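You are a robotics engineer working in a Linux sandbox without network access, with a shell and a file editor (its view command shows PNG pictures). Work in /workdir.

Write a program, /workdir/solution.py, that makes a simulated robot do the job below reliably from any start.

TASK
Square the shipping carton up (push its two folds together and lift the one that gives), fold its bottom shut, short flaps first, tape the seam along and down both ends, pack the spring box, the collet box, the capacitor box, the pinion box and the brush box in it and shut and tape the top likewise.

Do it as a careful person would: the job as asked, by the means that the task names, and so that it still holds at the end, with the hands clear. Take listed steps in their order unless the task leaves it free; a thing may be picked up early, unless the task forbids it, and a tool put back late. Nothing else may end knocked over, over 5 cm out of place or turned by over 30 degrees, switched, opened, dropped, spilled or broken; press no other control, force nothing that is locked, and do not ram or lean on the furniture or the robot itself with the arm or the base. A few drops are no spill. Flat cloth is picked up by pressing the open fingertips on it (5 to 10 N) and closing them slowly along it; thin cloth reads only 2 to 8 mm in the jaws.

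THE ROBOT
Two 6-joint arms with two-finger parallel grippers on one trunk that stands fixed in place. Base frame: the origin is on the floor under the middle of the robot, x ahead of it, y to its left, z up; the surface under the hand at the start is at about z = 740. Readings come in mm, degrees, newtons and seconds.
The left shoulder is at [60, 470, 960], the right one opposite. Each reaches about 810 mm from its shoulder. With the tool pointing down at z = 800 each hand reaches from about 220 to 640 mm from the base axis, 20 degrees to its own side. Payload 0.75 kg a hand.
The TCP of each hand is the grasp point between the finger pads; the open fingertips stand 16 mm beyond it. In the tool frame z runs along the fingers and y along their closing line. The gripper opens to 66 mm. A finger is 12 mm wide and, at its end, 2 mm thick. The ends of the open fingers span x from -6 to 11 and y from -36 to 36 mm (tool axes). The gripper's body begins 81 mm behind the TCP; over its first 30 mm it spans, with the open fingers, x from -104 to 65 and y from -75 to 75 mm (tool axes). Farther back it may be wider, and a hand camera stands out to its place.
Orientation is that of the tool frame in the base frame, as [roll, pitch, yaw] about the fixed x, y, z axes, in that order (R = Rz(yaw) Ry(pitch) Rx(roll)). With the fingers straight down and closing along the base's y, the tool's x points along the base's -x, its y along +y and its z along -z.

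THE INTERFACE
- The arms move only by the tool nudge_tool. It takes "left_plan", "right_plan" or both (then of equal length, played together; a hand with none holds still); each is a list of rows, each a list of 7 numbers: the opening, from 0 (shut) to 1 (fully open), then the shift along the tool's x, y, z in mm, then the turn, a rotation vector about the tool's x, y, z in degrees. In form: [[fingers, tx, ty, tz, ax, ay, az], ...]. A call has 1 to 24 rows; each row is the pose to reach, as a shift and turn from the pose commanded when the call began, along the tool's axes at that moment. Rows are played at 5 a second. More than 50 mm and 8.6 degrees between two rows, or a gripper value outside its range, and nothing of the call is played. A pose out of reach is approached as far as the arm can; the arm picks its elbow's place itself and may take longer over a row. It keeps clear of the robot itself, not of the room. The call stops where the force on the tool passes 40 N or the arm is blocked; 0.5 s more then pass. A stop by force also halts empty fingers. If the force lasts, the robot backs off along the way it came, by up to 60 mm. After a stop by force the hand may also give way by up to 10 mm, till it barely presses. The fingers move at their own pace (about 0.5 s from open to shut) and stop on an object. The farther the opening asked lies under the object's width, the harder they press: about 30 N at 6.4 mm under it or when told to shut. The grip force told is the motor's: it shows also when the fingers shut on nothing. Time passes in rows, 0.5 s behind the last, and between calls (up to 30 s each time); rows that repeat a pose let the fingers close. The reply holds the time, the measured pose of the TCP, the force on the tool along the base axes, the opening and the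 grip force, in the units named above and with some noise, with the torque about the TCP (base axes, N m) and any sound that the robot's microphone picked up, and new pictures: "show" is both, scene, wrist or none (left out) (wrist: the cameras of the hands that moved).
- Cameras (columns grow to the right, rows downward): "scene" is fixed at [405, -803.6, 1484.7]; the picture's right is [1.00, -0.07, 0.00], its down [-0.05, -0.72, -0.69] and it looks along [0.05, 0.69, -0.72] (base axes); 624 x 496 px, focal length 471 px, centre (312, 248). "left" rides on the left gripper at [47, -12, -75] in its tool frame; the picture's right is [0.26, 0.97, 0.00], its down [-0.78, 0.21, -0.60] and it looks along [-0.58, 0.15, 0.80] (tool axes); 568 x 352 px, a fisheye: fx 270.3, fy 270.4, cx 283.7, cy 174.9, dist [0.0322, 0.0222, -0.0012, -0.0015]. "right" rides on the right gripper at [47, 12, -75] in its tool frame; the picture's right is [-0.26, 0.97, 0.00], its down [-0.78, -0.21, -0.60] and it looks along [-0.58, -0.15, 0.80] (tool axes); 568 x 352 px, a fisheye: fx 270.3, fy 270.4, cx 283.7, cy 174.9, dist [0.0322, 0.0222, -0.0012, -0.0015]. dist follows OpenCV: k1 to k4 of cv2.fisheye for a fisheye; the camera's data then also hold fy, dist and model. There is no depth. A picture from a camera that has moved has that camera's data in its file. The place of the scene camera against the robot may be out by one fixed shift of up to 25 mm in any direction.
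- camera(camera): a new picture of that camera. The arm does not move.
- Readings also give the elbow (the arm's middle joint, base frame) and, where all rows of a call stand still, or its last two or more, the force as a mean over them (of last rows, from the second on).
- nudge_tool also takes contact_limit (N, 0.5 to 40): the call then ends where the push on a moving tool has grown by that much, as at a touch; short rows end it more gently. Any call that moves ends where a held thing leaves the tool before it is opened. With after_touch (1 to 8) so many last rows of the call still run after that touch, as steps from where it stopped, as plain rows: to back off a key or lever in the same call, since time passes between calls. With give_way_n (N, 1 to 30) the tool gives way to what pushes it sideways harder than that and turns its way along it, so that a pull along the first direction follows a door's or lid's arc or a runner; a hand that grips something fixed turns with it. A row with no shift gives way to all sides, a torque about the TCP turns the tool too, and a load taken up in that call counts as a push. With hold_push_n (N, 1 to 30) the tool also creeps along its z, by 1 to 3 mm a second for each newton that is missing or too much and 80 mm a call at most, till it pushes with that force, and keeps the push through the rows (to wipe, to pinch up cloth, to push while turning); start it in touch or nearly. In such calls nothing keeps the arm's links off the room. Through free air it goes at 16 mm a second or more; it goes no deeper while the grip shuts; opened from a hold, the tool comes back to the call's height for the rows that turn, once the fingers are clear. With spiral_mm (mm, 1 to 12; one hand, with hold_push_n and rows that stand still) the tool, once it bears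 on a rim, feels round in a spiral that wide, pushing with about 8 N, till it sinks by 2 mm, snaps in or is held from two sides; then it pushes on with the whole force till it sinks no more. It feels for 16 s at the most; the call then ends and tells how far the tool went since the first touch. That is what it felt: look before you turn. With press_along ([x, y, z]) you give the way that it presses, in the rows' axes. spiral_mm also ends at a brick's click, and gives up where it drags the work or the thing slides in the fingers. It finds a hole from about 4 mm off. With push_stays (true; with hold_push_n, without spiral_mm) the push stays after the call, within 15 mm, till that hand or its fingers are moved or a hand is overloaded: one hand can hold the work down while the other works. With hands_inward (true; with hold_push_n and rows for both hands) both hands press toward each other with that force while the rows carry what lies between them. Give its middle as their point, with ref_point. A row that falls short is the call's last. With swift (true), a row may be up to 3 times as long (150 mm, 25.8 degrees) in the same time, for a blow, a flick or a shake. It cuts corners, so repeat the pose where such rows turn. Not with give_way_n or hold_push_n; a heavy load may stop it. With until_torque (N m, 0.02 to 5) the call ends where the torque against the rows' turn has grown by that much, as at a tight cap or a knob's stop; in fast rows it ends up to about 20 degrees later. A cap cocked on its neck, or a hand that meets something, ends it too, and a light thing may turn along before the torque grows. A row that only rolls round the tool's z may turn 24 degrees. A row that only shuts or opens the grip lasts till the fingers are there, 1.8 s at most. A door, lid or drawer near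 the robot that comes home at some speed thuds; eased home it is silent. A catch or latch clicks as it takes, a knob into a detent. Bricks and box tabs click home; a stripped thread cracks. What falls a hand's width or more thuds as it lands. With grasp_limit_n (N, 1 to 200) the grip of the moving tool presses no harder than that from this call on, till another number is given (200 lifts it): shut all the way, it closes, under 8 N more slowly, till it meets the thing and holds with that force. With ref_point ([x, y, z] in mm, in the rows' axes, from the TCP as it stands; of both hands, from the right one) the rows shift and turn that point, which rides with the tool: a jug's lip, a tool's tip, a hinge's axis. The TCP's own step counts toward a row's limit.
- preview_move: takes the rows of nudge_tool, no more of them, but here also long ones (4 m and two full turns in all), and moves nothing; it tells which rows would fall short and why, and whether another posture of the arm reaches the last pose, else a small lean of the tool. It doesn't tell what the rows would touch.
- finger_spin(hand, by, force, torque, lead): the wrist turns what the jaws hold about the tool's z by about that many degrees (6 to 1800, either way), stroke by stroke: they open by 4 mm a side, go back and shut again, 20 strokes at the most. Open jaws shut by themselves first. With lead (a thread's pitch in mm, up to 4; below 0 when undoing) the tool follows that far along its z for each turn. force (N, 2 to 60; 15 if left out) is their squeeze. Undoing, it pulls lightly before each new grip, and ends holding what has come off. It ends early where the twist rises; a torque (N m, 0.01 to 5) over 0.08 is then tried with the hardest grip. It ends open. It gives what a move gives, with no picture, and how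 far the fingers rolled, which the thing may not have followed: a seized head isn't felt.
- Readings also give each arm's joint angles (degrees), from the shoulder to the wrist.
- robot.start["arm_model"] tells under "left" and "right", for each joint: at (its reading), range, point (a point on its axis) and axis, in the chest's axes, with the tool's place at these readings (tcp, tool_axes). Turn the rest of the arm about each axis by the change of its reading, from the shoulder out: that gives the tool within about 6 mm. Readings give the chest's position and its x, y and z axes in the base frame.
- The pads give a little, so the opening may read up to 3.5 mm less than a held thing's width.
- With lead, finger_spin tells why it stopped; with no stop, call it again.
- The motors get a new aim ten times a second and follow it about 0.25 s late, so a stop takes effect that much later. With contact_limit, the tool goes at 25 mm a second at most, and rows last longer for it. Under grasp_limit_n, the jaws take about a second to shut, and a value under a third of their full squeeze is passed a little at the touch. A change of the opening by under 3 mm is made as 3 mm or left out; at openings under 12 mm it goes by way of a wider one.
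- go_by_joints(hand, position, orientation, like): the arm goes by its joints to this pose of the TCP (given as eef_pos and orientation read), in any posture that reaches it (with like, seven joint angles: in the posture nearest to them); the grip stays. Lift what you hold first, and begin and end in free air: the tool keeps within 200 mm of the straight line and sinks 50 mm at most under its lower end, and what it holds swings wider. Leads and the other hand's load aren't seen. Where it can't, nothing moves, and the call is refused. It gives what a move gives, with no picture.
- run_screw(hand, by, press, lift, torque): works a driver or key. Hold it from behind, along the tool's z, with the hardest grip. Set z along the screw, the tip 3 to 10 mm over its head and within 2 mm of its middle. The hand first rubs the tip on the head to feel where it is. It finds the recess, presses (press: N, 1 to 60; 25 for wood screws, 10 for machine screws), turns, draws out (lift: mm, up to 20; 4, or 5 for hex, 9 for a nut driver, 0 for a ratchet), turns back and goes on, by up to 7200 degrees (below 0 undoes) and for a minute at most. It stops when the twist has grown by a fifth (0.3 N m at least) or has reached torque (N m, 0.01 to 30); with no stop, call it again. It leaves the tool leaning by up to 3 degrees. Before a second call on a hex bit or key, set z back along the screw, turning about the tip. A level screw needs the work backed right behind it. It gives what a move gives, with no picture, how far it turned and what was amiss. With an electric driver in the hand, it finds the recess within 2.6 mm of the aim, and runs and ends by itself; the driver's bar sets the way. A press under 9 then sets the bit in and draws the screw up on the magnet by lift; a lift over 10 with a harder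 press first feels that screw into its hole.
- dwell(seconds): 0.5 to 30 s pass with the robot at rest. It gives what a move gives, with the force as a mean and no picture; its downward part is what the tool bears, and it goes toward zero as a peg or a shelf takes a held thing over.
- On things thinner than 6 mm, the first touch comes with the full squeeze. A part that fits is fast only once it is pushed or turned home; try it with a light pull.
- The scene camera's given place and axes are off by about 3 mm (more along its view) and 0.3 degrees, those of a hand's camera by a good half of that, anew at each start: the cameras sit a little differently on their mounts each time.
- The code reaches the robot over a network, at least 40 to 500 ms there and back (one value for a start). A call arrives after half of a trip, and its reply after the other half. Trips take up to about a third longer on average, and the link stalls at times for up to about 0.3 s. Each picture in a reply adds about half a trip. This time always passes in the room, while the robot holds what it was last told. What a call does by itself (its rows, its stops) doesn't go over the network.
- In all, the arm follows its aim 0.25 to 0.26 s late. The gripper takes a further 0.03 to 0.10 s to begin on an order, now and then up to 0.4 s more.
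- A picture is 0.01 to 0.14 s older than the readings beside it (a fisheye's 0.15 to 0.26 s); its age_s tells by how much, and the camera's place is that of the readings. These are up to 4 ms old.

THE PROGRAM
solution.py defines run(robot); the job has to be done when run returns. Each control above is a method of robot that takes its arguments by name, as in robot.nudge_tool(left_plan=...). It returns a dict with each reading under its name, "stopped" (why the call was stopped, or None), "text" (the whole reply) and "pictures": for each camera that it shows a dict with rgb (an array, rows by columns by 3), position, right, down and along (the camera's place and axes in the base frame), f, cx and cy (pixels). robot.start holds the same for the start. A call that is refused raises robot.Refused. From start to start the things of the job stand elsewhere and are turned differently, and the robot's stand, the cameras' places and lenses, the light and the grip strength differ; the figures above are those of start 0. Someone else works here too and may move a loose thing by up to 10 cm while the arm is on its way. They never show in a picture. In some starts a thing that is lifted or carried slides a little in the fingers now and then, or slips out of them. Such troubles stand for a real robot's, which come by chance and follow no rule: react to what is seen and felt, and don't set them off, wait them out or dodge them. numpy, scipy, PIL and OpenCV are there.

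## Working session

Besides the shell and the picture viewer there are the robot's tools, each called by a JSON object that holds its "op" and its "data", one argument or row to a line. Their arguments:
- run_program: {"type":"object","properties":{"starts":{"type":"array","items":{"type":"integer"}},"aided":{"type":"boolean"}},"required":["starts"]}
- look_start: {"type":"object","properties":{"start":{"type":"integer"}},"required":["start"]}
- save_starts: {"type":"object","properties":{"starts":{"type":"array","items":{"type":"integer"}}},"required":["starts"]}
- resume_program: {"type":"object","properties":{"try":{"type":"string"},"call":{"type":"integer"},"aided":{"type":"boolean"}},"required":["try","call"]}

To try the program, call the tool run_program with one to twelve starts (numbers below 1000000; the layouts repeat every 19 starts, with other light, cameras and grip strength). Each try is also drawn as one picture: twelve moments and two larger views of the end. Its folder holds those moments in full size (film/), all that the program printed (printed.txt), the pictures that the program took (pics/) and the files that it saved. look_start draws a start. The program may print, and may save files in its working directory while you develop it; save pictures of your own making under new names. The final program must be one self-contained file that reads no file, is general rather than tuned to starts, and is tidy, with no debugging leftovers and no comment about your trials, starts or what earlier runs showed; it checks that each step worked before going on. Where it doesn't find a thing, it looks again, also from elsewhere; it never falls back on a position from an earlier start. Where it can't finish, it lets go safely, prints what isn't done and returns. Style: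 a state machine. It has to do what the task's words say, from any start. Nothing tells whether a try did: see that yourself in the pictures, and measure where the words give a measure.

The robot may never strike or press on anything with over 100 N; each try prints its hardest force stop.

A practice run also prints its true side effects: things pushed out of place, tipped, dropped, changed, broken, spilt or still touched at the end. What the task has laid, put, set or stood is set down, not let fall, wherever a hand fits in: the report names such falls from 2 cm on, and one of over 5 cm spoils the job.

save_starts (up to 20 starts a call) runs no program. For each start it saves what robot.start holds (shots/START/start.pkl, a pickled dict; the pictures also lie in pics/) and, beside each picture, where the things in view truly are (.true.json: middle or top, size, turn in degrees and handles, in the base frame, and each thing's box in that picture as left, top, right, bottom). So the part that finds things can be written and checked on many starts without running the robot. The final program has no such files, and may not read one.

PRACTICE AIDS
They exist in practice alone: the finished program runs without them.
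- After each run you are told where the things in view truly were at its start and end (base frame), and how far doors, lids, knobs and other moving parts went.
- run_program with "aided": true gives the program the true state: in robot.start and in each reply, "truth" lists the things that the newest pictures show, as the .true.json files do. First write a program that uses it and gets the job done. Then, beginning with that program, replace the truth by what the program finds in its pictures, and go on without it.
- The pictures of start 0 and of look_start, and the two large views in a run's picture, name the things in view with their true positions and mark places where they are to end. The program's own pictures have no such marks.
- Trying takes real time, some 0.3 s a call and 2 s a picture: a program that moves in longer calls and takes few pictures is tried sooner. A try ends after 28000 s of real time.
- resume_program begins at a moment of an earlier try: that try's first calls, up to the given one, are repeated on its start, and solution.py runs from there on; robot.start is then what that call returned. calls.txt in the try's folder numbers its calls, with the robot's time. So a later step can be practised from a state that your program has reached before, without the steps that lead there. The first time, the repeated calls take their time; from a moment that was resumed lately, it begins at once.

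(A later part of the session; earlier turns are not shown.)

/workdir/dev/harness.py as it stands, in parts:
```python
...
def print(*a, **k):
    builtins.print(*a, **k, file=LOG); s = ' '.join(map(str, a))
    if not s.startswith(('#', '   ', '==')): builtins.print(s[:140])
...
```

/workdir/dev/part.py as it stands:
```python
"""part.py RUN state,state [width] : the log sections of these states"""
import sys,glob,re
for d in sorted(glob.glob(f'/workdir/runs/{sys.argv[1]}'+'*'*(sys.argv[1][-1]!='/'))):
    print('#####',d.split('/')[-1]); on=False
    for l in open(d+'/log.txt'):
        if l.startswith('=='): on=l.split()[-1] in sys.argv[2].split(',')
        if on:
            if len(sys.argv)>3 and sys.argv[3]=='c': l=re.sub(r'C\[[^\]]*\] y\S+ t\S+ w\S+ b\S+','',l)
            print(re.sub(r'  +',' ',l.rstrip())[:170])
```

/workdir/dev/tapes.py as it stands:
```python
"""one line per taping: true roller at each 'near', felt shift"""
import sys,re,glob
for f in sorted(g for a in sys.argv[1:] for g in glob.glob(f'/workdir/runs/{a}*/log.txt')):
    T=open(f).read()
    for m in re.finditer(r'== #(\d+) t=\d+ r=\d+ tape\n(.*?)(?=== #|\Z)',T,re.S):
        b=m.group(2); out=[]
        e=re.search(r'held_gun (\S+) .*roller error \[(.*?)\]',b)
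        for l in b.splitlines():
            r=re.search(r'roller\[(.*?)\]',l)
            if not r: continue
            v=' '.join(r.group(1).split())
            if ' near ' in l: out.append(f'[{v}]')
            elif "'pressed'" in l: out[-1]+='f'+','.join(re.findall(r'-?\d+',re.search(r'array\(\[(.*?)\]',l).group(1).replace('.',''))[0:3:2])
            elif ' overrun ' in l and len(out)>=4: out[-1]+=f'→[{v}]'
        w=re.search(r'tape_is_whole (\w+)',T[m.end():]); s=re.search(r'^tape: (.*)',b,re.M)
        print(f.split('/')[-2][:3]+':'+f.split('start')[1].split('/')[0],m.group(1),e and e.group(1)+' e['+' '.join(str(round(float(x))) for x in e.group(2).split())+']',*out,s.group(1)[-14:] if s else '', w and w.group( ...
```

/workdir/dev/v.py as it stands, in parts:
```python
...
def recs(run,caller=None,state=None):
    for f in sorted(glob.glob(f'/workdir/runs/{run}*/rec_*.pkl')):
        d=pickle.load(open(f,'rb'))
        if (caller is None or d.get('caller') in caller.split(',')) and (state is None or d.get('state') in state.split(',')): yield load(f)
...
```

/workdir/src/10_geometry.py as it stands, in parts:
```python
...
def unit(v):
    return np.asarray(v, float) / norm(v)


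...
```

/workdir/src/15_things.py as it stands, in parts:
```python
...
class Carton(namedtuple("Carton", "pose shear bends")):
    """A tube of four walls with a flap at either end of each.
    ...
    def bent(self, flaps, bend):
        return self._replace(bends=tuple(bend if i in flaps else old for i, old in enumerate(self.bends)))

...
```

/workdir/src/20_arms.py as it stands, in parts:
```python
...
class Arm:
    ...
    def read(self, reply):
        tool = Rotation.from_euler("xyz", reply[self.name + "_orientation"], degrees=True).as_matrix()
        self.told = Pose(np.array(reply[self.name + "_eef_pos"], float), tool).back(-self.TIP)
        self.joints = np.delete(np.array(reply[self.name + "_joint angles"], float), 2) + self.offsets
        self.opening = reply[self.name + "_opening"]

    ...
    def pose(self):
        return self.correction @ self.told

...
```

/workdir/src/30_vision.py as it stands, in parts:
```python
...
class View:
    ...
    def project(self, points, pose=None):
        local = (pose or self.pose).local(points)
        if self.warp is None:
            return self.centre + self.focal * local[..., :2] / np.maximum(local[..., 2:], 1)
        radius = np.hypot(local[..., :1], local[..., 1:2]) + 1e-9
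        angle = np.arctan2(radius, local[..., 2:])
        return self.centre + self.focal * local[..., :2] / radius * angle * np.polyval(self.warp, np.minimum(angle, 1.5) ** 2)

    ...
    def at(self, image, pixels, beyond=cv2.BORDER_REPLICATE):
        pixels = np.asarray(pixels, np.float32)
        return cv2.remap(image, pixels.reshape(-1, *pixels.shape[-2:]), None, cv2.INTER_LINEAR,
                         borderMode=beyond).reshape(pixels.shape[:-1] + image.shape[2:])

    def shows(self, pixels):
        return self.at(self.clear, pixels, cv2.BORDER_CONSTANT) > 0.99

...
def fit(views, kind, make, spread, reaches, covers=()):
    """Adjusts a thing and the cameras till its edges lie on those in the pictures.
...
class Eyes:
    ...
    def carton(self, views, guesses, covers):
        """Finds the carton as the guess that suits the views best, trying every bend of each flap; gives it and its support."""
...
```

```bash
cd /workdir && ls runs | tail -20 && python dev/part.py 112_start79/ tape,check_tape,take_gun,put_gun | head -120
```

```text
111_start66
111_start68
111_start69
111_start70
111_start71
111_start72
111_start73
111_start74
112_start101
112_start104
112_start78
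112_start79
112_start81
112_start83
112_start84
112_start86
112_start94
112_start95
112_start96
112_start99
##### 
== #207 t=549 r=461 take_gun
 locate han 0.93 at [ 538. -604. 769.] ?
#213 gripped l[-2 1 1]o66 r[3 0 2]o22 C[ 450 -167 864] y-43 t0 w87 b88/53/89/53
== #215 t=576 r=474 tape
 held_gun 0.76 hold[-58. -17. -7.] s32 roller error [0. 0.9 4.2]
 locate 0.94 d[-1 0 0] y-0 w1 b-1/2/0/0 C[ 450 -167 864] y-43 t0 w87 b89/53/89/53
#232 held l[-8 -3 7]o66 r[0 1 2]o22 C[ 448 -169 864] y-43 t0 w87 b90/90/90/90 roller[156 18 70] lean9 hold[-57 -16 -10] s30
 refine 0.95 d[-1 1 0] y-0 w1 b0/-0/0/-0 C[ 448 -169 864] y-43 t0 w87 b90/90/90/90
#235 near l[-8 -3 7]o66 r[2 0 1]o22 roller[130 8 -46] lean9 hold[-56 -16 -8] s30
#236 ('land', -12) l[-8 -3 7]o66 r[-4 7 1]o22 roller[127 8 -48] lean11 hold[-57 -16 -8] s31 rip
#237 ('land', -9) l[-8 -3 7]o66 r[-2 4 0]o23 roller[127 6 -48] lean13 hold[-58 -16 -8] s31
#238 ('land', 0) l[-8 -3 7]o66 r[ 2 -2 1]o23 roller[126 7 -47] lean14 hold[-58 -16 -8] s31
#238 ('pressed', array([-21., 0., 0.])) l[-8 -3 7]o66 r[ 2 -2 1]o23 roller[126 7 -47] lean14 hold[-58 -16 -8] s31
#239 rolled l[-8 -3 7]o66 r[ 1 -2 0]o23 roller[125 4 -18] lean14 hold[-58 -16 -8] s31 rip
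#240 overrun l[-8 -3 7]o66 r[-18 29 6]o22 roller[62 15 11] lean5 hold[-59 -16 -8] s31 rip
#244 near l[-7 -3 7]o66 r[1 0 2]o22 roller[95 3 17] lean13 hold[-58 -16 -8] s32 rip
#245 ('land', -1) l[-7 -3 7]o66 r[-1 0 -1]o22 roller[93 1 11] lean13 hold[-59 -16 -8] s31
#245 ('pressed', array([ 0., 0., -1.])) l[-7 -3 7]o66 r[-1 0 -1]o22 roller[93 1 11] lean13 hold[-59 -16 -8] s31
#246 rolled l[-7 -3 7]o66 r[-1 0 0]o22 roller[63 2 11] lean12 hold[-58 -16 -7] s31 rip
#247 rolled l[-7 -3 7]o66 r[-1 1 0]o22 C[ 449 -169 864] y-43 t0 w87 b90/90/90/90 roller[32 4 11] lean12 hold[-58 -16 -8] s31 rip
#248 rolled l[-7 -3 7]o66 r[-1 0 0]o22 roller[ 2 3 11] lean12 hold[-58 -16 -8] s31 rip
#249 overrun l[-7 -3 7]o66 r[-1 0 0]o22 roller[ 2 3 11] lean12 hold[-58 -16 -8] s31
#251 held l[1 0 8]o0 r[-1 3 2]o22 C[ 451 -164 864] y-43 t0 w87 b90/90/90/90 roller[ 3 -1 34] lean12 hold[-58 -16 -8] s31
#254 near l[1 0 8]o0 r[2 0 1]o22 roller[24 -2 16] lean13 hold[-58 -16 -8] s32
#255 ('land', 0) l[1 0 8]o0 r[ 0 -2 0]o22 C[ 450 -165 864] y-43 t0 w87 b90/90/90/90 roller[20 -2 11] lean12 hold[-58 -16 -8] s31 rip
#255 ('pressed', array([ 0., 0., -0.])) l[1 0 8]o0 r[ 0 -2 0]o22 roller[20 -2 11] lean12 hold[-58 -16 -8] s31
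#256 rolled l[1 0 8]o0 r[ 0 -1 0]o22 roller[-15 -1 12] lean13 hold[-58 -16 -8] s31 rip
#257 rolled l[1 0 8]o0 r[-2 -3 0]o22 roller[-55 -4 11] lean13 hold[-59 -16 -7] s31 rip
#258 rolled l[1 0 8]o0 r[ 1 -1 0]o22 roller[-96 -1 11] lean12 hold[-58 -16 -7] s31 rip
#259 overrun l[1 0 8]o0 r[-4 2 -9]o22 roller[-122 -5 3] lean12 hold[-58 -16 -7] s31 rip
#265 near l[2 1 8]o0 r[ 0 -1 -2]o22 roller[-128 -4 -18] lean56 hold[-56 -15 -8] s32
#266 ('land', -15) l[1 1 8]o0 r[ 8 -6 -1]o23 roller[-126 1 -29] lean52 hold[-57 -15 -7] s30 rip
#267 ('land', -2) l[1 1 8]o0 r[-3 -1 0]o23 C[ 451 -166 864] y-43 t0 w88 b90/90/90/90 roller[-126 1 -30] lean51 hold[-58 -15 -7] s30
#267 ('pressed', array([17., 0., -0.])) l[1 1 8]o0 r[-3 -1 0]o23 roller[-126 1 -30] lean51 hold[-58 -15 -7] s30
#268 rolled l[2 1 8]o0 r[-5 -1 2]o23 C[ 451 -167 864] y-43 t0 w88 b90/90/90/90 roller[-127 2 -50] lean50 hold[-58 -15 -7] s30 rip
#269 overrun l[2 1 8]o0 r[-4 -1 1]o23 C[ 451 -167 864] y-42 t0 w88 b90/90/90/90 roller[-126 2 -54] lean51 hold[-58 -15 -7] s30
#271 cut l[2 1 8]o0 r[ 0 -1 -1]o22 roller[-221 8 62] lean26 hold[-59 -16 -8] s30 snap
== #272 t=700 r=599 put_gun
#280 down r[ 5 -5 8]o22 C[ 451 -167 865] y-42 t0 w88 b90/90/90/90 roller[ 496 -169 -147] lean86 hold[-61 -16 -5] s68
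 locate han 0.92 at [ 552. -608. 769.] ?
 carton 0.98 d[2 0 0] y-0 w1 b0/-0/0/-0 C[ 451 -167 864] y-42 t0 w88 b90/90/90/90
== #290 t=750 r=641 check_tape
 tape_is_whole False
check_tape: the tape is not whole
 carton 0.98 d[2 0 0] y-0 w1 b0/-0/0/-0 C[ 451 -167 864] y-42 t0 w88 b90/90/90/90
== #305 t=790 r=672 take_gun
 locate han 0.94 at [ 552. -605. 769.] ?
#312 gripped l[ 0 -3 2]o66 r[ 1 -1 0]o22 C[ 451 -167 864] y-42 t0 w88 b90/90/90/90
== #314 t=816 r=690 tape
 held_gun 0.75 hold[-55. -17. -11.] s37 roller error [-0.1 -2. 3.8]
 locate 0.93 d[0 0 0] y0 w1 b0/-0/0/-0 C[ 451 -167 864] y-42 t0 w88 b90/90/90/90
#330 held l[-8 -3 7]o66 r[0 2 3]o22 C[ 450 -172 864] y-43 t0 w88 b90/90/90/90 roller[152 2 74] lean8 hold[-53 -16 -14] s35
 refine 0.94 d[0 0 0] y-0 w1 b0/-0/0/-0 C[ 450 -172 864] y-43 t0 w88 b90/90/90/90
#334 near l[-8 -3 7]o66 r[ 0 -1 -2]o22 roller[131 2 -49] lean9 hold[-52 -17 -13] s35
#335 ('land', -13) l[-8 -2 7]o66 r[-5 5 -3]o22 roller[128 6 -50] lean11 hold[-53 -17 -13] s35 rip
#336 ('land', -8) l[-8 -2 7]o66 r[-2 1 -3]o23 roller[126 5 -51] lean13 hold[-54 -17 -12] s35
#337 ('land', 0) l[-8 -2 7]o66 r[ 1 -4 -2]o23 roller[127 4 -49] lean14 hold[-53 -16 -12] s35
#337 ('pressed', array([-21., 0., 0.])) l[-8 -2 7]o66 r[ 1 -4 -2]o23 roller[127 4 -49] lean14 hold[-53 -16 -12] s35
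#338 rolled l[-8 -2 7]o66 r[ 0 -4 -4]o23 roller[128 1 -22] lean14 hold[-54 -16 -12] s35 rip
#339 overrun l[-7 -2 7]o66 r[-17 27 5]o22 C[ 451 -172 864] y-43 t0 w88 b90/90/90/90 roller[63 14 11] lean5 hold[-54 -16 -12] s36 rip, rip
#344 near l[-7 -2 7]o66 r[0 1 0]o22 roller[94 1 16] lean13 hold[-53 -16 -12] s36 rip
#345 ('land', -2) l[-7 -2 7]o66 r[-1 1 -2]o22 roller[92 0 11] lean13 hold[-54 -16 -12] s36
#345 ('pressed', array([ 0., 0., -2.])) l[-7 -2 7]o66 r[-1 1 -2]o22 roller[92 0 11] lean13 hold[-54 -16 -12] s36
#346 rolled l[-7 -2 7]o66 r[-2 0 0]o22 roller[63 -1 11] lean13 hold[-54 -16 -12] s36 rip
#347 rolled l[-7 -2 7]o66 r[-2 0 0]o22 roller[33 0 11] lean13 hold[-54 -16 -12] s36 rip
#348 rolled l[-7 -2 7]o66 r[-2 0 0]o22 roller[ 2 -2 11] lean12 hold[-54 -16 -12] s36 rip
#349 overrun l[-7 -2 7]o66 r[-2 0 0]o22 roller[ 3 -1 11] lean13 hold[-54 -16 -12] s36
#351 held l[2 1 8]o0 r[-3 2 0]o22 C[ 453 -168 864] y-43 t0 w88 b90/90/90/90 roller[ 2 -2 31] lean12 hold[-54 -16 -12] s36
#354 near l[1 1 8]o0 r[3 0 0]o22 roller[23 -1 14] lean13 hold[-54 -16 -12] s36
#355 ('land', 0) l[1 1 8]o0 r[ 2 -1 0]o22 roller[23 -2 11] lean13 hold[-54 -16 -12] s36 rip
#355 ('pressed', array([ 0., 0., -2.])) l[1 1 8]o0 r[ 2 -1 0]o22 roller[23 -2 11] lean13 hold[-54 -16 -12] s36
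#356 rolled l[1 1 8]o0 r[ 0 -1 0]o22 roller[-17 -3 11] lean13 hold[-54 -16 -12] s36 rip
#357 rolled l[1 1 8]o0 r[ 0 -1 0]o22 roller[-59 -3 11] lean12 hold[-54 -16 -11] s36 rip, rip
#358 rolled l[1 1 8]o0 r[1 0 0]o22 C[ 453 -168 864] y-43 t0 w87 b90/90/90/90 roller[-96 -2 11] lean12 hold[-54 -15 -11] s36 rip, rip
#359 overrun l[1 1 8]o0 r[-2 3 -8]o22 roller[-121 -6 3] lean12 hold[-54 -15 -11] s36
#365 near l[1 1 8]o0 r[-1 0 -1]o22 roller[-127 -3 -24] lean55 hold[-58 -15 -11] s36
#366 ('land', -11) l[1 1 8]o0 r[ 6 -4 2]o23 C[ 453 -168 864] y-43 t0 w88 b90/90/90/90 roller[-126 2 -33] lean51 hold[-60 -15 -11] s34 rip
#367 ('land', -1) l[1 1 8]o0 r[-3 0 3]o23 roller[-128 1 -33] lean50 hold[-59 -14 -12] s34
#367 ('pressed', array([11., 0., -2.])) l[1 1 8]o0 r[-3 0 3]o23 roller[-128 1 -33] lean50 hold[-59 -14 -12] s34
#368 rolled l[1 1 8]o0 r[-4 -1 3]o23 roller[-128 0 -55] lean50 hold[-60 -15 -12] s34 rip
#369 overrun l[1 1 8]o0 r[-3 -1 3]o23 roller[-126 -1 -59] lean50 hold[-60 -14 -12] s35
#371 cut l[1 1 8]o0 r[-1 -1 1]o22 roller[-217 6 59] lean26 hold[-61 -15 -12] s33 snap
== #372 t=940 r=814 put_gun
#380 down r[ 5 -3 8]o22 C[ 453 -168 865] y-43 t0 w88 b90/90/90/90 roller[ 497 -165 -147] lean84 hold[-62 -16 -9] s67
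 locate han 0.95 at [ 552. -604. 769.] ?
 carton 0.98 d[2 0 0] y-0 w1 b0/-0/0/-0 C[ 453 -168 864] y-43 t0 w88 b90/90/90/90
== #390 t=991 r=856 check_tape
 tape_is_whole False
check_tape: the tape is not whole
 carton 0.98 d[2 0 0] y-0 w1 b0/-0/0/-0 C[ 453 -168 864] y-43 t0 w88 b90/90/90/90
== #405 t=1030 r=892 take_gun
 locate han 0.95 at [ 553. -605. 769.] ?
#412 gripped l[ 1 -3 3]o66 r[2 0 0]o22 C[ 453 -168 864] y-43 t0 w88 b90/90/90/90
== #414 t=1058 r=913 tape
 held_gun 0.77 hold[-51. -17. -12.] s38 roller error [-0.3 -1.6 3.6]
 locate 0.94 d[0 0 0] y0 w1 b0/-0/0/-0 C[ 453 -168 864] y-43 t0 w88 b90/90/90/90
#430 held l[-7 -2 7]o66 r[0 2 2]o22 C[ 452 -173 864] y-43 t0 w88 b90/90/90/90 roller[153 -1 77] lean9 hold[-49 -15 -14] s35
 refine 0.96 d[0 1 0] y-0 w1 b0/-0/0/-0 C[ 452 -173 864] y-43 t0 w88 b90/90/90/90
#434 near l[-7 -2 7]o66 r[ 0 -1 0]o22 C[ 452 -174 864] y-43 t0 w88 b90/90/90/90 roller[129 4 -47] lean9 hold[-48 -16 -13] s36
#435 ('land', -12) l[-7 -2 7]o66 r[-4 5 0]o22 roller[127 8 -48] lean11 hold[-49 -16 -12] s36 rip
#436 ('land', -8) l[-7 -2 7]o66 r[-1 2 -1]o23 roller[127 6 -48] lean13 hold[-49 -17 -12] s36
#437 ('land', 0) l[-7 -2 7]o66 r[ 2 -3 0]o23 roller[128 5 -49] lean14 hold[-50 -16 -12] s36
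#437 ('pressed', array([-20., 0., 0.])) l[-7 -2 7]o66 r[ 2 -3 0]o23 roller[128 5 -49] lean14 hold[-50 -16 -12] s36
#438 rolled l[-7 -2 7]o66 r[ 1 -4 -2]o23 roller[126 1 -19] lean14 hold[-49 -16 -13] s36 rip, rip
#439 overrun l[-7 -2 7]o66 r[-16 28 4]o22 C[ 452 -173 864] y-43 t0 w88 b90/90/90/90 roller[62 14 12] lean5 hold[-50 -16 -12] s37 rip
#443 near l[-7 -2 7]o66 r[1 0 0]o22 C[ 453 -173 864] y-43 t0 w88 b90/90/90/90 roller[93 2 16] lean12 hold[-50 -17 -13] s37 rip
#444 ('land', -2) l[-7 -2 7]o66 r[ 0 0 -2]o22 C[ 453 -174 864] y-43 t0 w88 b90/90/90/90 roller[92 -1 11] lean12 hold[-50 -16 -13] s37
#444 ('pressed', array([ 0., 0., -2.])) l[-7 -2 7]o66 r[ 0 0 -2]o22 roller[92 -1 11] lean12 hold[-50 -16 -13] s37
#445 rolled l[-7 -2 7]o66 r[-1 -1 0]o22 roller[62 0 11] lean12 hold[-50 -16 -12] s37 rip
#446 rolled l[-6 -2 7]o66 r[-1 -1 0]o22 roller[33 0 11] lean12 hold[-50 -16 -12] s37 rip
#447 rolled l[-6 -2 7]o66 r[-1 -1 0]o22 roller[ 1 3 11] lean12 hold[-50 -16 -12] s37 rip
#448 overrun l[-6 -2 7]o66 r[-1 -1 0]o22 roller[ 1 3 11] lean12 hold[-50 -16 -12] s37
#450 held l[1 0 8]o0 r[-2 1 1]o22 C[ 454 -170 864] y-43 t0 w88 b90/90/90/90 roller[ 3 0 32] lean12 hold[-50 -16 -12] s36
#452 near l[0 1 8]o0 r[ 1 -1 -1]o22 roller[23 1 14] lean13 hold[-49 -16 -12] s37
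#453 ('land', 0) l[0 1 8]o0 r[ 0 -2 0]o22 roller[19 -1 11] lean12 hold[-50 -16 -12] s37 rip
#453 ('pressed', array([ 0., 0., -1.])) l[0 1 8]o0 r[ 0 -2 0]o22 roller[19 -1 11] lean12 hold[-50 -16 -12] s37
#454 rolled l[1 1 8]o0 r[-2 -1 0]o22 roller[-20 -3 11] lean12 hold[-50 -16 -12] s37 rip
#455 rolled l[1 1 8]o0 r[-1 -3 0]o22 roller[-57 -3 11] lean12 hold[-50 -16 -11] s37 rip
#456 rolled l[1 1 8]o0 r[ 1 -2 0]o22 roller[-97 0 11] lean12 hold[-49 -15 -12] s37 rip, ripException ignored on flushing sys.stdout:
BrokenPipeError: [Errno 32] Broken pipe
```

```bash
cd /workdir && python dev/ends.py 112_start79; python dev/tapes.py 112_ | head -60; cat dev/ends.py
```

```text
112:101 289 0.74 e[2 -2 1] [132 3 -48]f-22,0 [99 0 16]f0,-1 [29 0 14]f0,-1 [-126 -6 -18]f7,-1→[-126 -2 -51]  True
112:101 780 0.76 e[1 0 2] [129 4 -50]f-22,0 [98 5 16]f0,-1 [25 3 15]f0,-1 [-126 1 -17]f10,-1→[-126 3 -52]  True
112:104 272 0.78 e[-1 -2 0] [133 2 -47]f-22,0 [98 2 14]f0,0 [28 -4 15]f0,1 [-127 -14 -19]f12,1→[-128 -3 -55]  True
112:104 788 0.80 e[2 -2 2] [134 0 -51]f-26,0 [98 7 17]f0,-1 [27 6 15]f0,-1 [-125 5 -22]f9,-1→[-125 2 -59]  True
112:78 256 0.80 e[0 0 5] [129 4 -50]f-19,0 [98 2 13]f0,0 [23 -2 11]f0,0 [-126 -5 -17]f12,0→[-126 -1 -52]  True
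112:78 728 0.80 e[3 0 3] [130 4 -49]f-20,0 [97 3 21]f0,-3 [22 -1 15]f0,-2 [-127 -9 -21]f16,-2→[-126 -6 -56]  True
112:79 215 0.76 e[0 1 4] [130 8 -46]f-21,0 [95 3 17]f0,-1 [24 -2 16]f0,-0 [-128 -4 -18]f17,-0→[-126 2 -54]  False
112:79 314 0.75 e[0 -2 4] [131 2 -49]f-21,0 [94 1 16]f0,-2 [23 -1 14]f0,-2 [-127 -3 -24]f11,-2→[-126 -1 -59]  False
112:79 414 0.77 e[0 -2 4] [129 4 -47]f-20,0 [93 2 16]f0,-2 [23 1 14]f0,-1 [-130 -4 -19]f16,-1→[-127 0 -56]  False
112:79 515 0.76 e[0 0 2] [129 6 -48]f-20,0 [93 3 15]f0,-1 [21 -1 15]f0,-1 [-129 -2 -20]f16,-1→[-126 3 -56]  False
112:79 613 0.77 e[0 -1 4] [130 4 -47]f-20,0 [93 1 17]f0,-2 [20 1 14]f0,-2 [-129 -4 -18]f15,-2→[-126 3 -53]  False
112:81 264 0.81 e[0 0 0] [131 2 -49]f-21,0 [98 1 14]f0,-0 [27 -4 13]f0,-0 [-126 -8 -15]f10,-0→[-127 -7 -51]  True
112:81 743 0.87 e[0 0 -3] [132 -3 -51]f-22,0 [100 -4 16]f0,-1 [21 -6 14]f0,-1 [-126 -6 -19]f13,-1→[-126 -3 -55]  True
112:83 277 0.73 e[1 -2 2] [131 2 -48]f-22,0 [102 -1 15]f0,-1 [28 -5 13]f0,-1 [-126 -5 -20]f8,-1→[-126 3 -52]  True
112:83 742 0.76 e[1 -2 1] [130 2 -52]f-21,0 [99 1 18]f0,-2 [27 -1 14]f0,-2 [-125 -5 -17]f11,-2→[-125 -4 -54]  True
112:84 230 0.73 e[8 -4 -8] [130 -7 -42]f-21,0 [93 -8 20]f0,-8 [24 -10 12]f0,-8 [-126 -7 -15]f15,-8→[-125 -6 -50]  True
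112:84 776 0.76 e[-2 1 1] [128 -1 -55]f-20,0 [97 -1 13]f0,3 [21 -2 16]f0,3 [-126 0 -20]f8,3→[-126 -2 -52]  True
112:86 215 0.81 e[6 -4 -1] [134 2 -43]f-24,0 [104 -1 20]f0,-7 [33 -6 14]f0,-7 [-126 -7 -16]f9,-7→[-126 -7 -49]  True
112:86 705 0.81 e[-1 -4 -2] [135 -5 -58]f-25,0 [105 2 11]f0,6 [26 1 12]f0,10 [-126 0 -15]f1,10→[-125 2 -49]  True
112:94 245 0.69 e[1 -1 1] [134 3 -46]f-21,0 [98 0 16]f0,-2 [28 0 15]f0,-2 [-125 1 -16]f9,-2→[-126 3 -52]  True
112:94 752 0.82 e[0 1 0] [128 -1 -52]f-20,0 [96 0 16]f0,-0 [26 2 17]f0,-0 [-125 -1 -19]f10,-0→[-125 1 -55]  True
112:95 295 0.85 e[2 -1 -3] [131 -1 -47]f-21,0 [98 -2 16]f0,-3 [26 -2 13]f0,-3 [-128 -4 -13]f13,-3→[-127 -2 -51]  True
112:95 807 0.86 e[1 -2 -5] [132 -3 -52]f-21,0 [90 -3 16]f0,-2 [20 -1 16]f0,-2 [-130 -3 -19]f17,-2→[-125 -2 -52]  True
112:96 240 0.78 e[4 -5 -2] [130 3 -45]f-20,0 [98 1 18]f0,-4 [27 0 16]f0,-4 [-127 -7 -18]f10,-4→[-127 0 -54]  True
112:96 757 0.78 e[4 -2 0] [130 1 -48]f-22,0 [96 3 22]f0,-5 [22 -3 16]f0,-6 [-125 -4 -16]f13,-6→[-124 -2 -52]  True
112:99 401 0.74 e[6 0 4] [135 1 -43]f-23,0 [94 2 19]f0,-5 [22 1 14]f0,-4 [-127 2 -22]f13,-4→[-126 -1 -62]  True
112:99 940 0.72 e[4 -1 6] [134 3 -48]f-23,0 [92 5 20]f0,-4 [22 1 14]f0,-4 [-125 -4 -21]f11,-4→[-125 0 -59]  True
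"""ends.py RUN: rectified pictures of lid and both ends at each check_tape"""
exec(open('/workdir/dev/v.py').read())
def rect(v,pose,origin,du,dv,w,h,s=1.0):
    u,t=np.meshgrid(np.arange(w)/s,np.arange(h)/s); P=pose.at(np.array(origin,float)+u[...,None]*du+t[...,None]*dv)
    px=v.project(P).astype(np.float32); return cv2.remap(np.ascontiguousarray(v.rgb[:,:,::-1]),px,None,cv2.INTER_LINEAR)
ims=[]
for r in recs(sys.argv[1],state='check_tape'):
    c=r.carton.bent(range(4),90.0); V={v.name:v for v in r.views}
    c,_=r.E.refine(r.views,'carton',c,r.covers); L=c.lid
    top=rect(V['left'],L,[-125,50,0],X,-Y,250,100); a=rect(V['left'],L,[-114,50,5],-Y,-Z,100,100); b=rect(V['right'],L,[114,-50,5],Y,-Z,100,100)
    im=np.hstack([a,top,b]); cv2.putText(im,r.name[9:],(105,12),0,0.45,(0,0,0),1); ims.append(cv2.copyMakeBorder(im,2,2,3,3,0))
sheet(ims,4)
```

View /tmp/m.png

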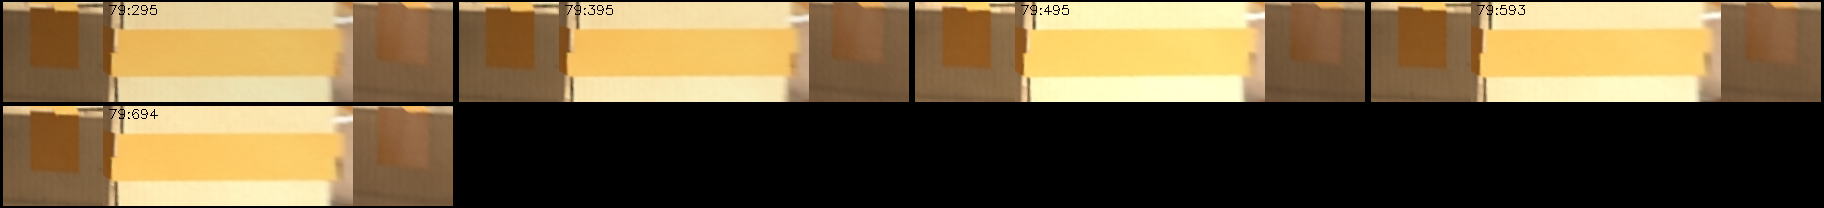

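```bash
cd /workdir && grep -n "def tape_is_whole" -A42 src/30_vision.py; grep -n "def check_tape" -A48 src/40_job.py
```

```text
395:    def tape_is_whole(self, views, carton, depth):
396-        """Whether a band more orange than the card beside it runs along the seam and so far down both ends."""
397-        lid = fit(views, "carton", partial(slid, carton), [8, 8, 4], (10, 7, 5, 3, 3)).lid
398-        end, across = Carton.LENGTH / 2 + Carton.BOARD, np.outer([-58, -50, -42, -10, 0, 10, 42, 50, 58], Y)
399-        path = [(x * X, Z) for x in range(-100, 101, 20)]
400-        path += [(side * end * X - z * Z, side * X) for side in (1, -1) for z in range(10, depth + 1, 20)]
401-        verdicts = []
402-        for place, normal in path:
403-            points, surpluses = lid.at(place + across), []
404-            for view in views:
405-                pixels = view.project(points)
406-                if unit(view.pose.p - lid.at(place)) @ lid.R @ normal > 0.2 and view.shows(pixels).all():
407-                    orange = view.at(view.chroma, pixels).sum(1)
408-                    surpluses.append(np.median(orange[3:6]) - np.median(np.delete(orange, [3, 4, 5])))
409-            verdicts += [max(surpluses) > 0.25] if surpluses else []
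410-        return all(verdicts) and len(verdicts) > 0.75 * len(path)
411-
412-    def find(self, views, kind, shapes, covers):
413-        """Finds the gun or a box by its colour, as one of its shapes; gives it and its support, less for a half-hidden box."""
414-        best = None, 0.0
415-        colour, radius, turns = ("tape", 63, range(-180, 180, 12)) if kind == "gun" else (kind, 21, range(0, 180, 15))
416-        for shape in shapes:
417-            free = [place for place in spots(views, colour, shape.pose.p[2]) if all(gap(block, place) > 5 for block in covers)]
418-            for place in free[:8]:
419-                for option in search(views, kind, shape.moved(Pose(place, shape.pose.R)), radius, turns, 2):
420-                    thing, share = self.refine(views, kind, option, covers, (7, 5, 3, 3))
421-                    hidden = 0 if kind == "gun" else min((~view.shows(view.project(thing.footprint()))).sum() for view in views)
422-                    best = max(best, (thing, share - 0.15 * (hidden + (shape is not shapes[0]))), key=lambda result: result[1])
423-                if best[1] >= self.SURE:
424-                    return best
425-            if best[1] >= self.PLAIN:
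426-                break
427-        return best
428-
429-    def register(self, view, carton):
430-        """Finds a hand camera's pose from the carton that it shows."""
431-        view.spread = np.repeat([15, 4.0], 3)
432-        for right, down in itertools.product((0, 5, -5), repeat=2):
433-            view.adjust(np.r_[0, 0, 0, view.given.R @ [right, down, 0]])
434-            fit([view], "carton", lambda x: carton, [], (32, 28, 20, 14, 10, 7, 5, 3, 3))
435-            if support([view], "carton", carton) > self.PLAIN:
436-                return True
437-        return False
1001:    def check_tape(self):
1002-        """Looks whether the tape runs all along the seam and down both ends."""
1003-        shut = self.carton.bent(range(4), 90.0)
1004-        self.peer(self.left, shut.lid.at([-300, 90, 200]), shut.lid.at([-80, 0, 0]))
1005-        self.peer(self.right, shut.lid.at([225, -160, 165]), shut.lid.at([95, 0, 0]))
1006-        self.fresh_tape = False
1007-        depth = 50 if self.tries["check_tape"] < 3 else 30
1008-        if not self.eyes.tape_is_whole(self.eyes.views("scene", "left", "right"), shut, depth):
1009-            self.expect()
1010-            raise Setback("the tape is not whole")
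1011-        self.carton, self.taped = shut, self.taped + 1
1012-        self.tries.clear()
1013-
1014-    def note(self, what):
1015-        pass
1016-
1017-
1018-def run(robot):
1019-    Job(robot).run()
```

```bash
cd /workdir && grep -n "chroma" src/30_vision.py | head; sed -n 1,75p src/30_vision.py; cat > /tmp/tw.py <<'EOF'
exec(open('/workdir/dev/v.py').read())
def surpl(r,depth=50):
    c=r.carton.bent(range(4),90.0); views=r.views
    lid = fit(views, "carton", partial(slid, c), [8, 8, 4], (10, 7, 5, 3, 3)).lid
    end, across = Carton.LENGTH / 2 + Carton.BOARD, np.outer([-58, -50, -42, -10, 0, 10, 42, 50, 58], Y)
    path = [(x * X, Z) for x in range(-100, 101, 20)]
    path += [(side * end * X - z * Z, side * X) for side in (1, -1) for z in range(10, depth + 1, 20)]
    out=[]
    for place, normal in path:
        points, s = lid.at(place + across), {}
        for view in views:
            pixels = view.project(points)
            if unit(view.pose.p - lid.at(place)) @ lid.R @ normal > 0.2 and view.shows(pixels).all():
                orange = view.at(view.chroma, pixels).sum(1)
                s[view.name[0]]=round(float(np.median(orange[3:6]) - np.median(np.delete(orange, [3, 4, 5]))),2)
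        out.append(s)
    return out
if __name__=='__main__':
  for r in recs(sys.argv[1],state='check_tape'):
    o=surpl(r); m=[max(s.values()) if s else np.nan for s in o]
    print(r.name, 'top min %.2f'%np.nanmin(m[:11]), 'R',m[11:14],'L',m[14:], o[11:14] if len(sys.argv)>2 else '')
EOF
python /tmp/tw.py 112_start79 v
```

```text
43:        self.light, self.chroma = (red + green + blue) / 3, np.dstack([red - green, green - blue])
94:    def table_chroma(self, covers):
95:        """The chroma at places on the table that look bare."""
101:        chroma = self.at(self.chroma, pixels)[bare]
102:        return chroma[(chroma.min(1) > 0.06) & (chroma.max(1) < 0.45)]
107:            chroma = self.chroma - self.table
109:                tint = ramp(chroma @ [-0.5, 1], 0.01, 0.13) * ramp(chroma[..., 0], -0.4, -0.25)
115:                unlike = np.linalg.norm(chroma, axis=2)
123:                a, b = (chroma + [0.17, 0.13]).transpose(2, 0, 1)
319:        chroma = np.vstack([view.table_chroma(covers) for view in views])


# ---------------------------------------------------------------- pictures

def ramp(value, low, high):
    return np.clip((value - low) / (high - low), 0, 1)


def cast(blocks, origin, rays):
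    """For each ray, the distance to the first block that it meets, that block's number and the normal there."""
    turns = np.array([block.pose.R for block in blocks], np.float32)
    starts = np.array([block.pose.local(origin) for block in blocks], np.float32)[:, :, None]
    halves = np.array([block.half for block in blocks], np.float32)[:, :, None]
    inverse = 1 / (turns.transpose(0, 2, 1) @ rays.T.astype(np.float32) + np.float32(1e-9))
    middle, spread = -starts * inverse, halves * np.abs(inverse)
    enter = (middle - spread).max(1)
    enter[(enter > (middle + spread).min(1)) | (enter < 0)] = 1e6
    first, each = enter.argmin(0), np.arange(len(rays))
    return enter[first, each], first, turns[first, :, (middle - spread)[first, :, each].argmax(1)]


class View:
    """A picture, its camera, and the maps of colour that tell the things apart.

    The camera lies off its given pose by a shift and a turn `x`, which are known to within `spread`.
    """

    HUES = {"brush": (6, 0.22), "pinion": (45, 0.33), "spring": (84, 0.24), "collet": (146, 0.1), "capacitor": (232, 0.1),
            "handle": (6, 0.22), "tape": (62, 0.42)}
    FINGER = np.array([[8, -1, 2], [8, 5, 2], [31, -1, -58], [31, 26, -58], [33, -1, -80], [33, 38, -80]], float)

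    def __init__(self, name, picture, correction, arms):
        self.name = name
        given = Pose(np.array(picture["position"], float), axes(picture["along"], np.array(picture["right"], float)))
        self.pose = self.given = correction @ given
        self.x, self.spread = np.zeros(6), np.repeat((0.7, 0.07) if name == "scene" else (1.5, 0.35), 3)
        self.focal = np.array([picture["f"], picture.get("fy", picture["f"])], float)
        self.centre = np.array([picture["cx"], picture["cy"]], float) - 0.5
        self.warp = None if picture.get("dist") is None else np.r_[1, picture["dist"]][::-1]
        rgb = np.asarray(picture["rgb"], np.float32)
        self.size = np.array(rgb.shape[1::-1])
        red, green, blue = np.log(cv2.GaussianBlur(rgb, (0, 0), 0.7) + 12).transpose(2, 0, 1)
        self.light, self.chroma = (red + green + blue) / 3, np.dstack([red - green, green - blue])
        self.clear = self.unhidden(arms)
        self.table, self.tints = np.array([0.18, 0.15]), {}

    def make(self, x):
        return Pose(self.given.p + x[:3], from_vector(x[3:]) @ self.given.R)

    def adjust(self, x):
        self.x, self.pose = x, self.make(x)

    def project(self, points, pose=None):
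        local = (pose or self.pose).local(points)
        if self.warp is None:
            return self.centre + self.focal * local[..., :2] / np.maximum(local[..., 2:], 1)
        radius = np.hypot(local[..., :1], local[..., 1:2]) + 1e-9
        angle = np.arctan2(radius, local[..., 2:])
        return self.centre + self.focal * local[..., :2] / radius * angle * np.polyval(self.warp, np.minimum(angle, 1.5) ** 2)

    def rays(self, pixels):
        flat = (pixels - self.centre) / self.focal
        radius = np.hypot(flat[:, :1], flat[:, 1:]) + 1e-9
        angle = np.arctan(radius)
        for _ in range(0 if self.warp is None else 5):
            angle = radius / np.polyval(self.warp, np.minimum(angle, 1.5) ** 2)
        return np.hstack([flat / radius * np.sin(angle), np.cos(angle)]) @ self.pose.R.T

    def unhidden(self, arms):
        """1 where no part of the robot is in the picture."""
        clear = np.ones(self.size[::-1], np.float32)
        for arm in arms:
            if arm.name == self.name:
                for side in (1, -1):
                    corners = (self.FINGER + Y * arm.opening / 2) * [1, side, 1]
112_start79:295 top min 0.50 R [0.16, 0.17, 0.22] L [0.69, 0.65, 0.64] [{'r': 0.16}, {'r': 0.17}, {'r': 0.22}]
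112_start79:395 top min 0.50 R [0.15, 0.16, 0.22] L [0.69, 0.65, 0.65] [{'r': 0.15}, {'r': 0.16}, {'r': 0.22}]
112_start79:495 top min 0.50 R [0.14, 0.17, 0.23] L [0.69, 0.64, 0.64] [{'r': 0.14}, {'r': 0.17}, {'r': 0.23}]
112_start79:593 top min 0.49 R [0.14, 0.16, 0.21] L [0.68, 0.65, 0.64] [{'r': 0.14}, {'r': 0.16}, {'r': 0.21}]
112_start79:694 top min 0.50 R [0.15, 0.15, 0.21] L [0.68, 0.66, 0.64] [{'r': 0.15}, {'r': 0.15}, {'r': 0.21}]
```

```bash
cd /workdir && cat > /tmp/tw2.py <<'EOF'
exec(open('/workdir/dev/v.py').read())
rows=[]
for run in sys.argv[1:]:
  for r in recs(run,state='check_tape'):
    c=r.carton.bent(range(4),90.0); views=r.views
    lid = fit(views, "carton", partial(slid, c), [8, 8, 4], (10, 7, 5, 3, 3)).lid
    end, across = Carton.LENGTH / 2 + Carton.BOARD, np.outer([-58, -50, -42, -10, 0, 10, 42, 50, 58], Y)
    def s(place,normal):
        points, out = lid.at(place + across), []
        for view in views:
            pixels = view.project(points)
            if unit(view.pose.p - lid.at(place)) @ lid.R @ normal > 0.2 and view.shows(pixels).all():
                ch = view.at(view.chroma, pixels); li=view.at(view.light,pixels)
                d=np.median(ch[3:6],0) - np.median(np.delete(ch, [3, 4, 5],0),0)
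                out.append((d.sum(),d[0],d[1],np.median(li[3:6])-np.median(np.delete(li,[3,4,5]))))
        return max(out) if out else (np.nan,)*4
    top=np.array([s(x*X,Z) for x in range(-100,101,20)])
    R=np.array([s(end*X-z*Z,X) for z in (10,30,50)]); L=np.array([s(-end*X-z*Z,-X) for z in (10,30,50)])
    N=np.array([s(sd*end*X-z*Z,sd*X) for z in (80,90) for sd in (1,-1)])
    print(r.name,'top %.2f'%np.nanmin(top[:,0]),'R',R[np.nanargmin(R[:,0])].round(2),'L %.2f'%np.nanmin(L[:,0]),'bare',N[:,0].round(2),flush=True)
EOF
python /tmp/tw2.py 112_ 111_ 110_ 109_ 2>&1 | grep -v Warn
```

```text
112_start101:372 top 0.76 R [ 0.4  0.2  0.3 -0.1] L 0.74 bare [ 0. -0. -0.  0.]
112_start101:861 top 0.78 R [ 0.4  0.2  0.2 -0.1] L 0.70 bare [0.5 0.7 nan 0.7]
112_start104:353 top 0.77 R [ 0.6  0.2  0.4 -0.3] L 0.68 bare [-0.  0. -0. -0.]
112_start104:871 top 0.75 R [ 0.6  0.2  0.4 -0.2] L 0.64 bare [0.6 0.6 0.6 0.6]
112_start78:338 top 0.69 R [ 0.6  0.2  0.4 -0.2] L 0.61 bare [ 0. -0. -0. -0.]
112_start78:813 top 0.67 R [ 0.6  0.2  0.4 -0.2] L 0.60 bare [0.6 0.6 0.6 0.7]
112_start79:295 top 0.50 R [ 0.2  0.1  0.1 -0. ] L 0.64 bare [ 0. -0. -0. -0.]
112_start79:395 top 0.50 R [ 0.2  0.1  0.1 -0. ] L 0.65 bare [ 0. -0. -0.  0.]
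112_start79:495 top 0.50 R [0.1 0.1 0.1 0. ] L 0.64 bare [ 0. -0. -0.  0.]
112_start79:593 top 0.49 R [0.1 0.1 0.1 0. ] L 0.64 bare [-0. -0. -0.  0.]
112_start79:694 top 0.50 R [ 0.2  0.1  0.1 -0. ] L 0.64 bare [-0. -0.  0. -0.]
112_start81:344 top 0.62 R [ 0.6  0.2  0.4 -0.2] L 0.66 bare [ 0.  0. -0.  0.]
112_start81:827 top 0.65 R [ 0.6  0.2  0.4 -0.2] L 0.62 bare [0.6 0.6 nan 0.7]
112_start83:357 top 0.72 R [ 0.7  0.2  0.5 -0.3] L 0.63 bare [-0.  0. -0.  0.]
112_start83:827 top 0.75 R [ 0.7  0.2  0.5 -0.3] L 0.61 bare [0.7 0.7 nan 0.7]
112_start84:311 top 0.69 R [ 0.6  0.2  0.4 -0.3] L 0.70 bare [-0.  0. nan  0.]
112_start84:859 top 0.65 R [ 0.6  0.2  0.4 -0.2] L 0.60 bare [nan 0.6 nan 0.6]
112_start86:297 top 0.60 R [ 0.4  0.2  0.2 -0.2] L 0.65 bare [ 0. -0. -0. -0.]
112_start86:791 top 0.36 R [ 0.4  0.2  0.3 -0.1] L 0.64 bare [0.4 0.6 0.4 0.6]
112_start94:329 top 0.65 R [ 0.6  0.2  0.4 -0.2] L 0.71 bare [0. 0. 0. 0.]
112_start94:832 top 0.67 R [ 0.5  0.2  0.3 -0.1] L 0.72 bare [0.5 0.7 nan 0.8]
112_start95:376 top 0.71 R [ 0.4  0.2  0.2 -0.2] L 0.55 bare [ 0.  0. -0.  0.]
112_start95:890 top 0.74 R [ 0.5  0.2  0.3 -0.2] L 0.54 bare [0.4 0.6 0.5 0.6]
112_start96:324 top 0.70 R [ 0.6  0.2  0.4 -0.2] L 0.66 bare [ 0. -0.  0. -0.]
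112_start96:842 top 0.73 R [ 0.5  0.2  0.3 -0.2] L 0.67 bare [0.5 0.7 nan 0.7]
112_start99:479 top 0.63 R [ 0.6  0.2  0.4 -0.2] L 0.69 bare [-0. -0. nan  0.]
112_start99:1023 top 0.60 R [ 0.6  0.2  0.4 -0.2] L 0.67 bare [0.6 0.7 nan 0.7]
111_start57:358 top 0.45 R [ 0.4  0.2  0.2 -0.1] L 0.61 bare [ 0. -0. -0. -0.]
111_start57:896 top 0.41 R [ 0.4  0.2  0.3 -0.2] L 0.58 bare [nan 0.6 nan 0.6]
111_start58:343 top 0.66 R [ 0.6  0.2  0.4 -0.2] L 0.66 bare [ 0.  0.  0. -0.]
111_start58:907 top 0.70 R [ 0.6  0.2  0.4 -0.2] L 0.63 bare [0.6 0.6 0.6 0.6]
111_start61:339 top 0.57 R [ 0.5  0.2  0.3 -0.2] L 0.62 bare [ 0. -0. -0.  0.]
111_start61:848 top 0.53 R [ 0.6  0.2  0.4 -0.2] L 0.63 bare [0.6 0.7 0.6 0.8]
111_start63:375 top 0.79 R [ 0.6  0.2  0.4 -0.2] L 0.72 bare [ 0. -0.  0.  0.]
111_start63:870 top 0.77 R [ 0.6  0.2  0.4 -0.2] L 0.68 bare [0.5 0.7 0.6 0.7]
111_start66:312 top 0.78 R [ 0.6  0.2  0.4 -0.2] L 0.75 bare [-0. -0. -0.  0.]
111_start66:828 top 0.78 R [ 0.5  0.2  0.3 -0.2] L 0.66 bare [0.6 0.7 0.6 0.7]
111_start68:331 top 0.56 R [ 0.7  0.2  0.5 -0.3] L 0.73 bare [ 0. -0. nan -0.]
111_start68:837 top 0.61 R [ 0.6  0.2  0.4 -0.2] L 0.77 bare [0.6 0.7 nan 0.7]
111_start69:375 top 0.76 R [ 0.6  0.2  0.4 -0.2] L 0.69 bare [ 0. -0.  0. -0.]
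111_start69:870 top 0.61 R [ 0.6  0.2  0.4 -0.2] L 0.67 bare [0.6 0.7 0.6 0.7]
111_start70:352 top 0.61 R [ 0.6  0.2  0.4 -0.2] L 0.69 bare [-0. -0. -0.  0.]
111_start70:850 top 0.56 R [ 0.6  0.2  0.4 -0.2] L 0.60 bare [0.5 0.6 0.6 0.6]
111_start71:344 top 0.71 R [ 0.7  0.2  0.5 -0.3] L 0.69 bare [ 0. -0. -0.  0.]
111_start71:836 top 0.76 R [ 0.6  0.2  0.4 -0.2] L 0.58 bare [0.6 0.6 0.6 0.6]
111_start72:306 top 0.55 R [ 0.6  0.2  0.4 -0.2] L 0.65 bare [0. 0. 0. 0.]
111_start72:794 top 0.56 R [ 0.6  0.2  0.4 -0.2] L 0.68 bare [nan 0.7 nan 0.7]
111_start73:346 top 0.58 R [ 0.6  0.2  0.4 -0.2] L 0.62 bare [ 0. -0. -0.  0.]
111_start73:865 top 0.65 R [ 0.6  0.2  0.4 -0.2] L 0.60 bare [0.6 0.6 0.6 0.6]
111_start74:303 top 0.68 R [ 0.6  0.2  0.4 -0.2] L 0.67 bare [ 0.  0. -0. -0.]
111_start74:798 top 0.74 R [ 0.6  0.2  0.4 -0.2] L 0.65 bare [0.6 0.6 0.5 0.7]
109_start21:372 top 0.63 R [ 0.4  0.2  0.2 -0.2] L 0.64 bare [0. 0. 0. 0.]
109_start21:833 top 0.45 R [ 0.4  0.2  0.3 -0.2] L 0.54 bare [0.5 0.5 0.5 0.6]
109_start22:337 top 0.66 R [ 0.3  0.1  0.2 -0.1] L 0.63 bare [-0. -0.  0. -0.]
109_start22:912 top 0.64 R [ 0.5  0.2  0.3 -0.2] L 0.58 bare [0.5 0.6 0.6 0.6]
109_start26:396 top 0.77 R [ 0.5  0.2  0.3 -0.2] L 0.67 bare [-0.  0. -0.  0.]
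109_start26:857 top 0.72 R [ 0.5  0.2  0.4 -0.2] L 0.62 bare [0.5 0.7 nan 0.7]
109_start27:319 top 0.47 R [ 0.6  0.2  0.4 -0.2] L 0.63 bare [0. 0. 0. 0.]
109_start27:816 top 0.49 R [ 0.5  0.2  0.4 -0.2] L 0.61 bare [0.5 0.6 nan 0.6]
109_start29:315 top 0.62 R [ 0.4  0.2  0.3 -0.1] L 0.64 bare [0. 0. 0. 0.]
109_start29:811 top 0.59 R [ 0.5  0.2  0.3 -0.1] L 0.58 bare [0.5 0.6 0.5 0.6]
109_start37:318 top 0.70 R [ 0.5  0.2  0.3 -0.2] L 0.71 bare [ 0. -0.  0.  0.]
109_start37:881 top 0.63 R [ 0.4  0.2  0.3 -0.1] L 0.73 bare [0.5 0.6 nan 0.7]
109_start43:383 top 0.65 R [ 0.6  0.2  0.4 -0.2] L 0.69 bare [ 0. -0. -0.  0.]
109_start43:859 top 0.63 R [ 0.6  0.2  0.4 -0.3] L 0.63 bare [0.6 0.6 nan 0.7]
```

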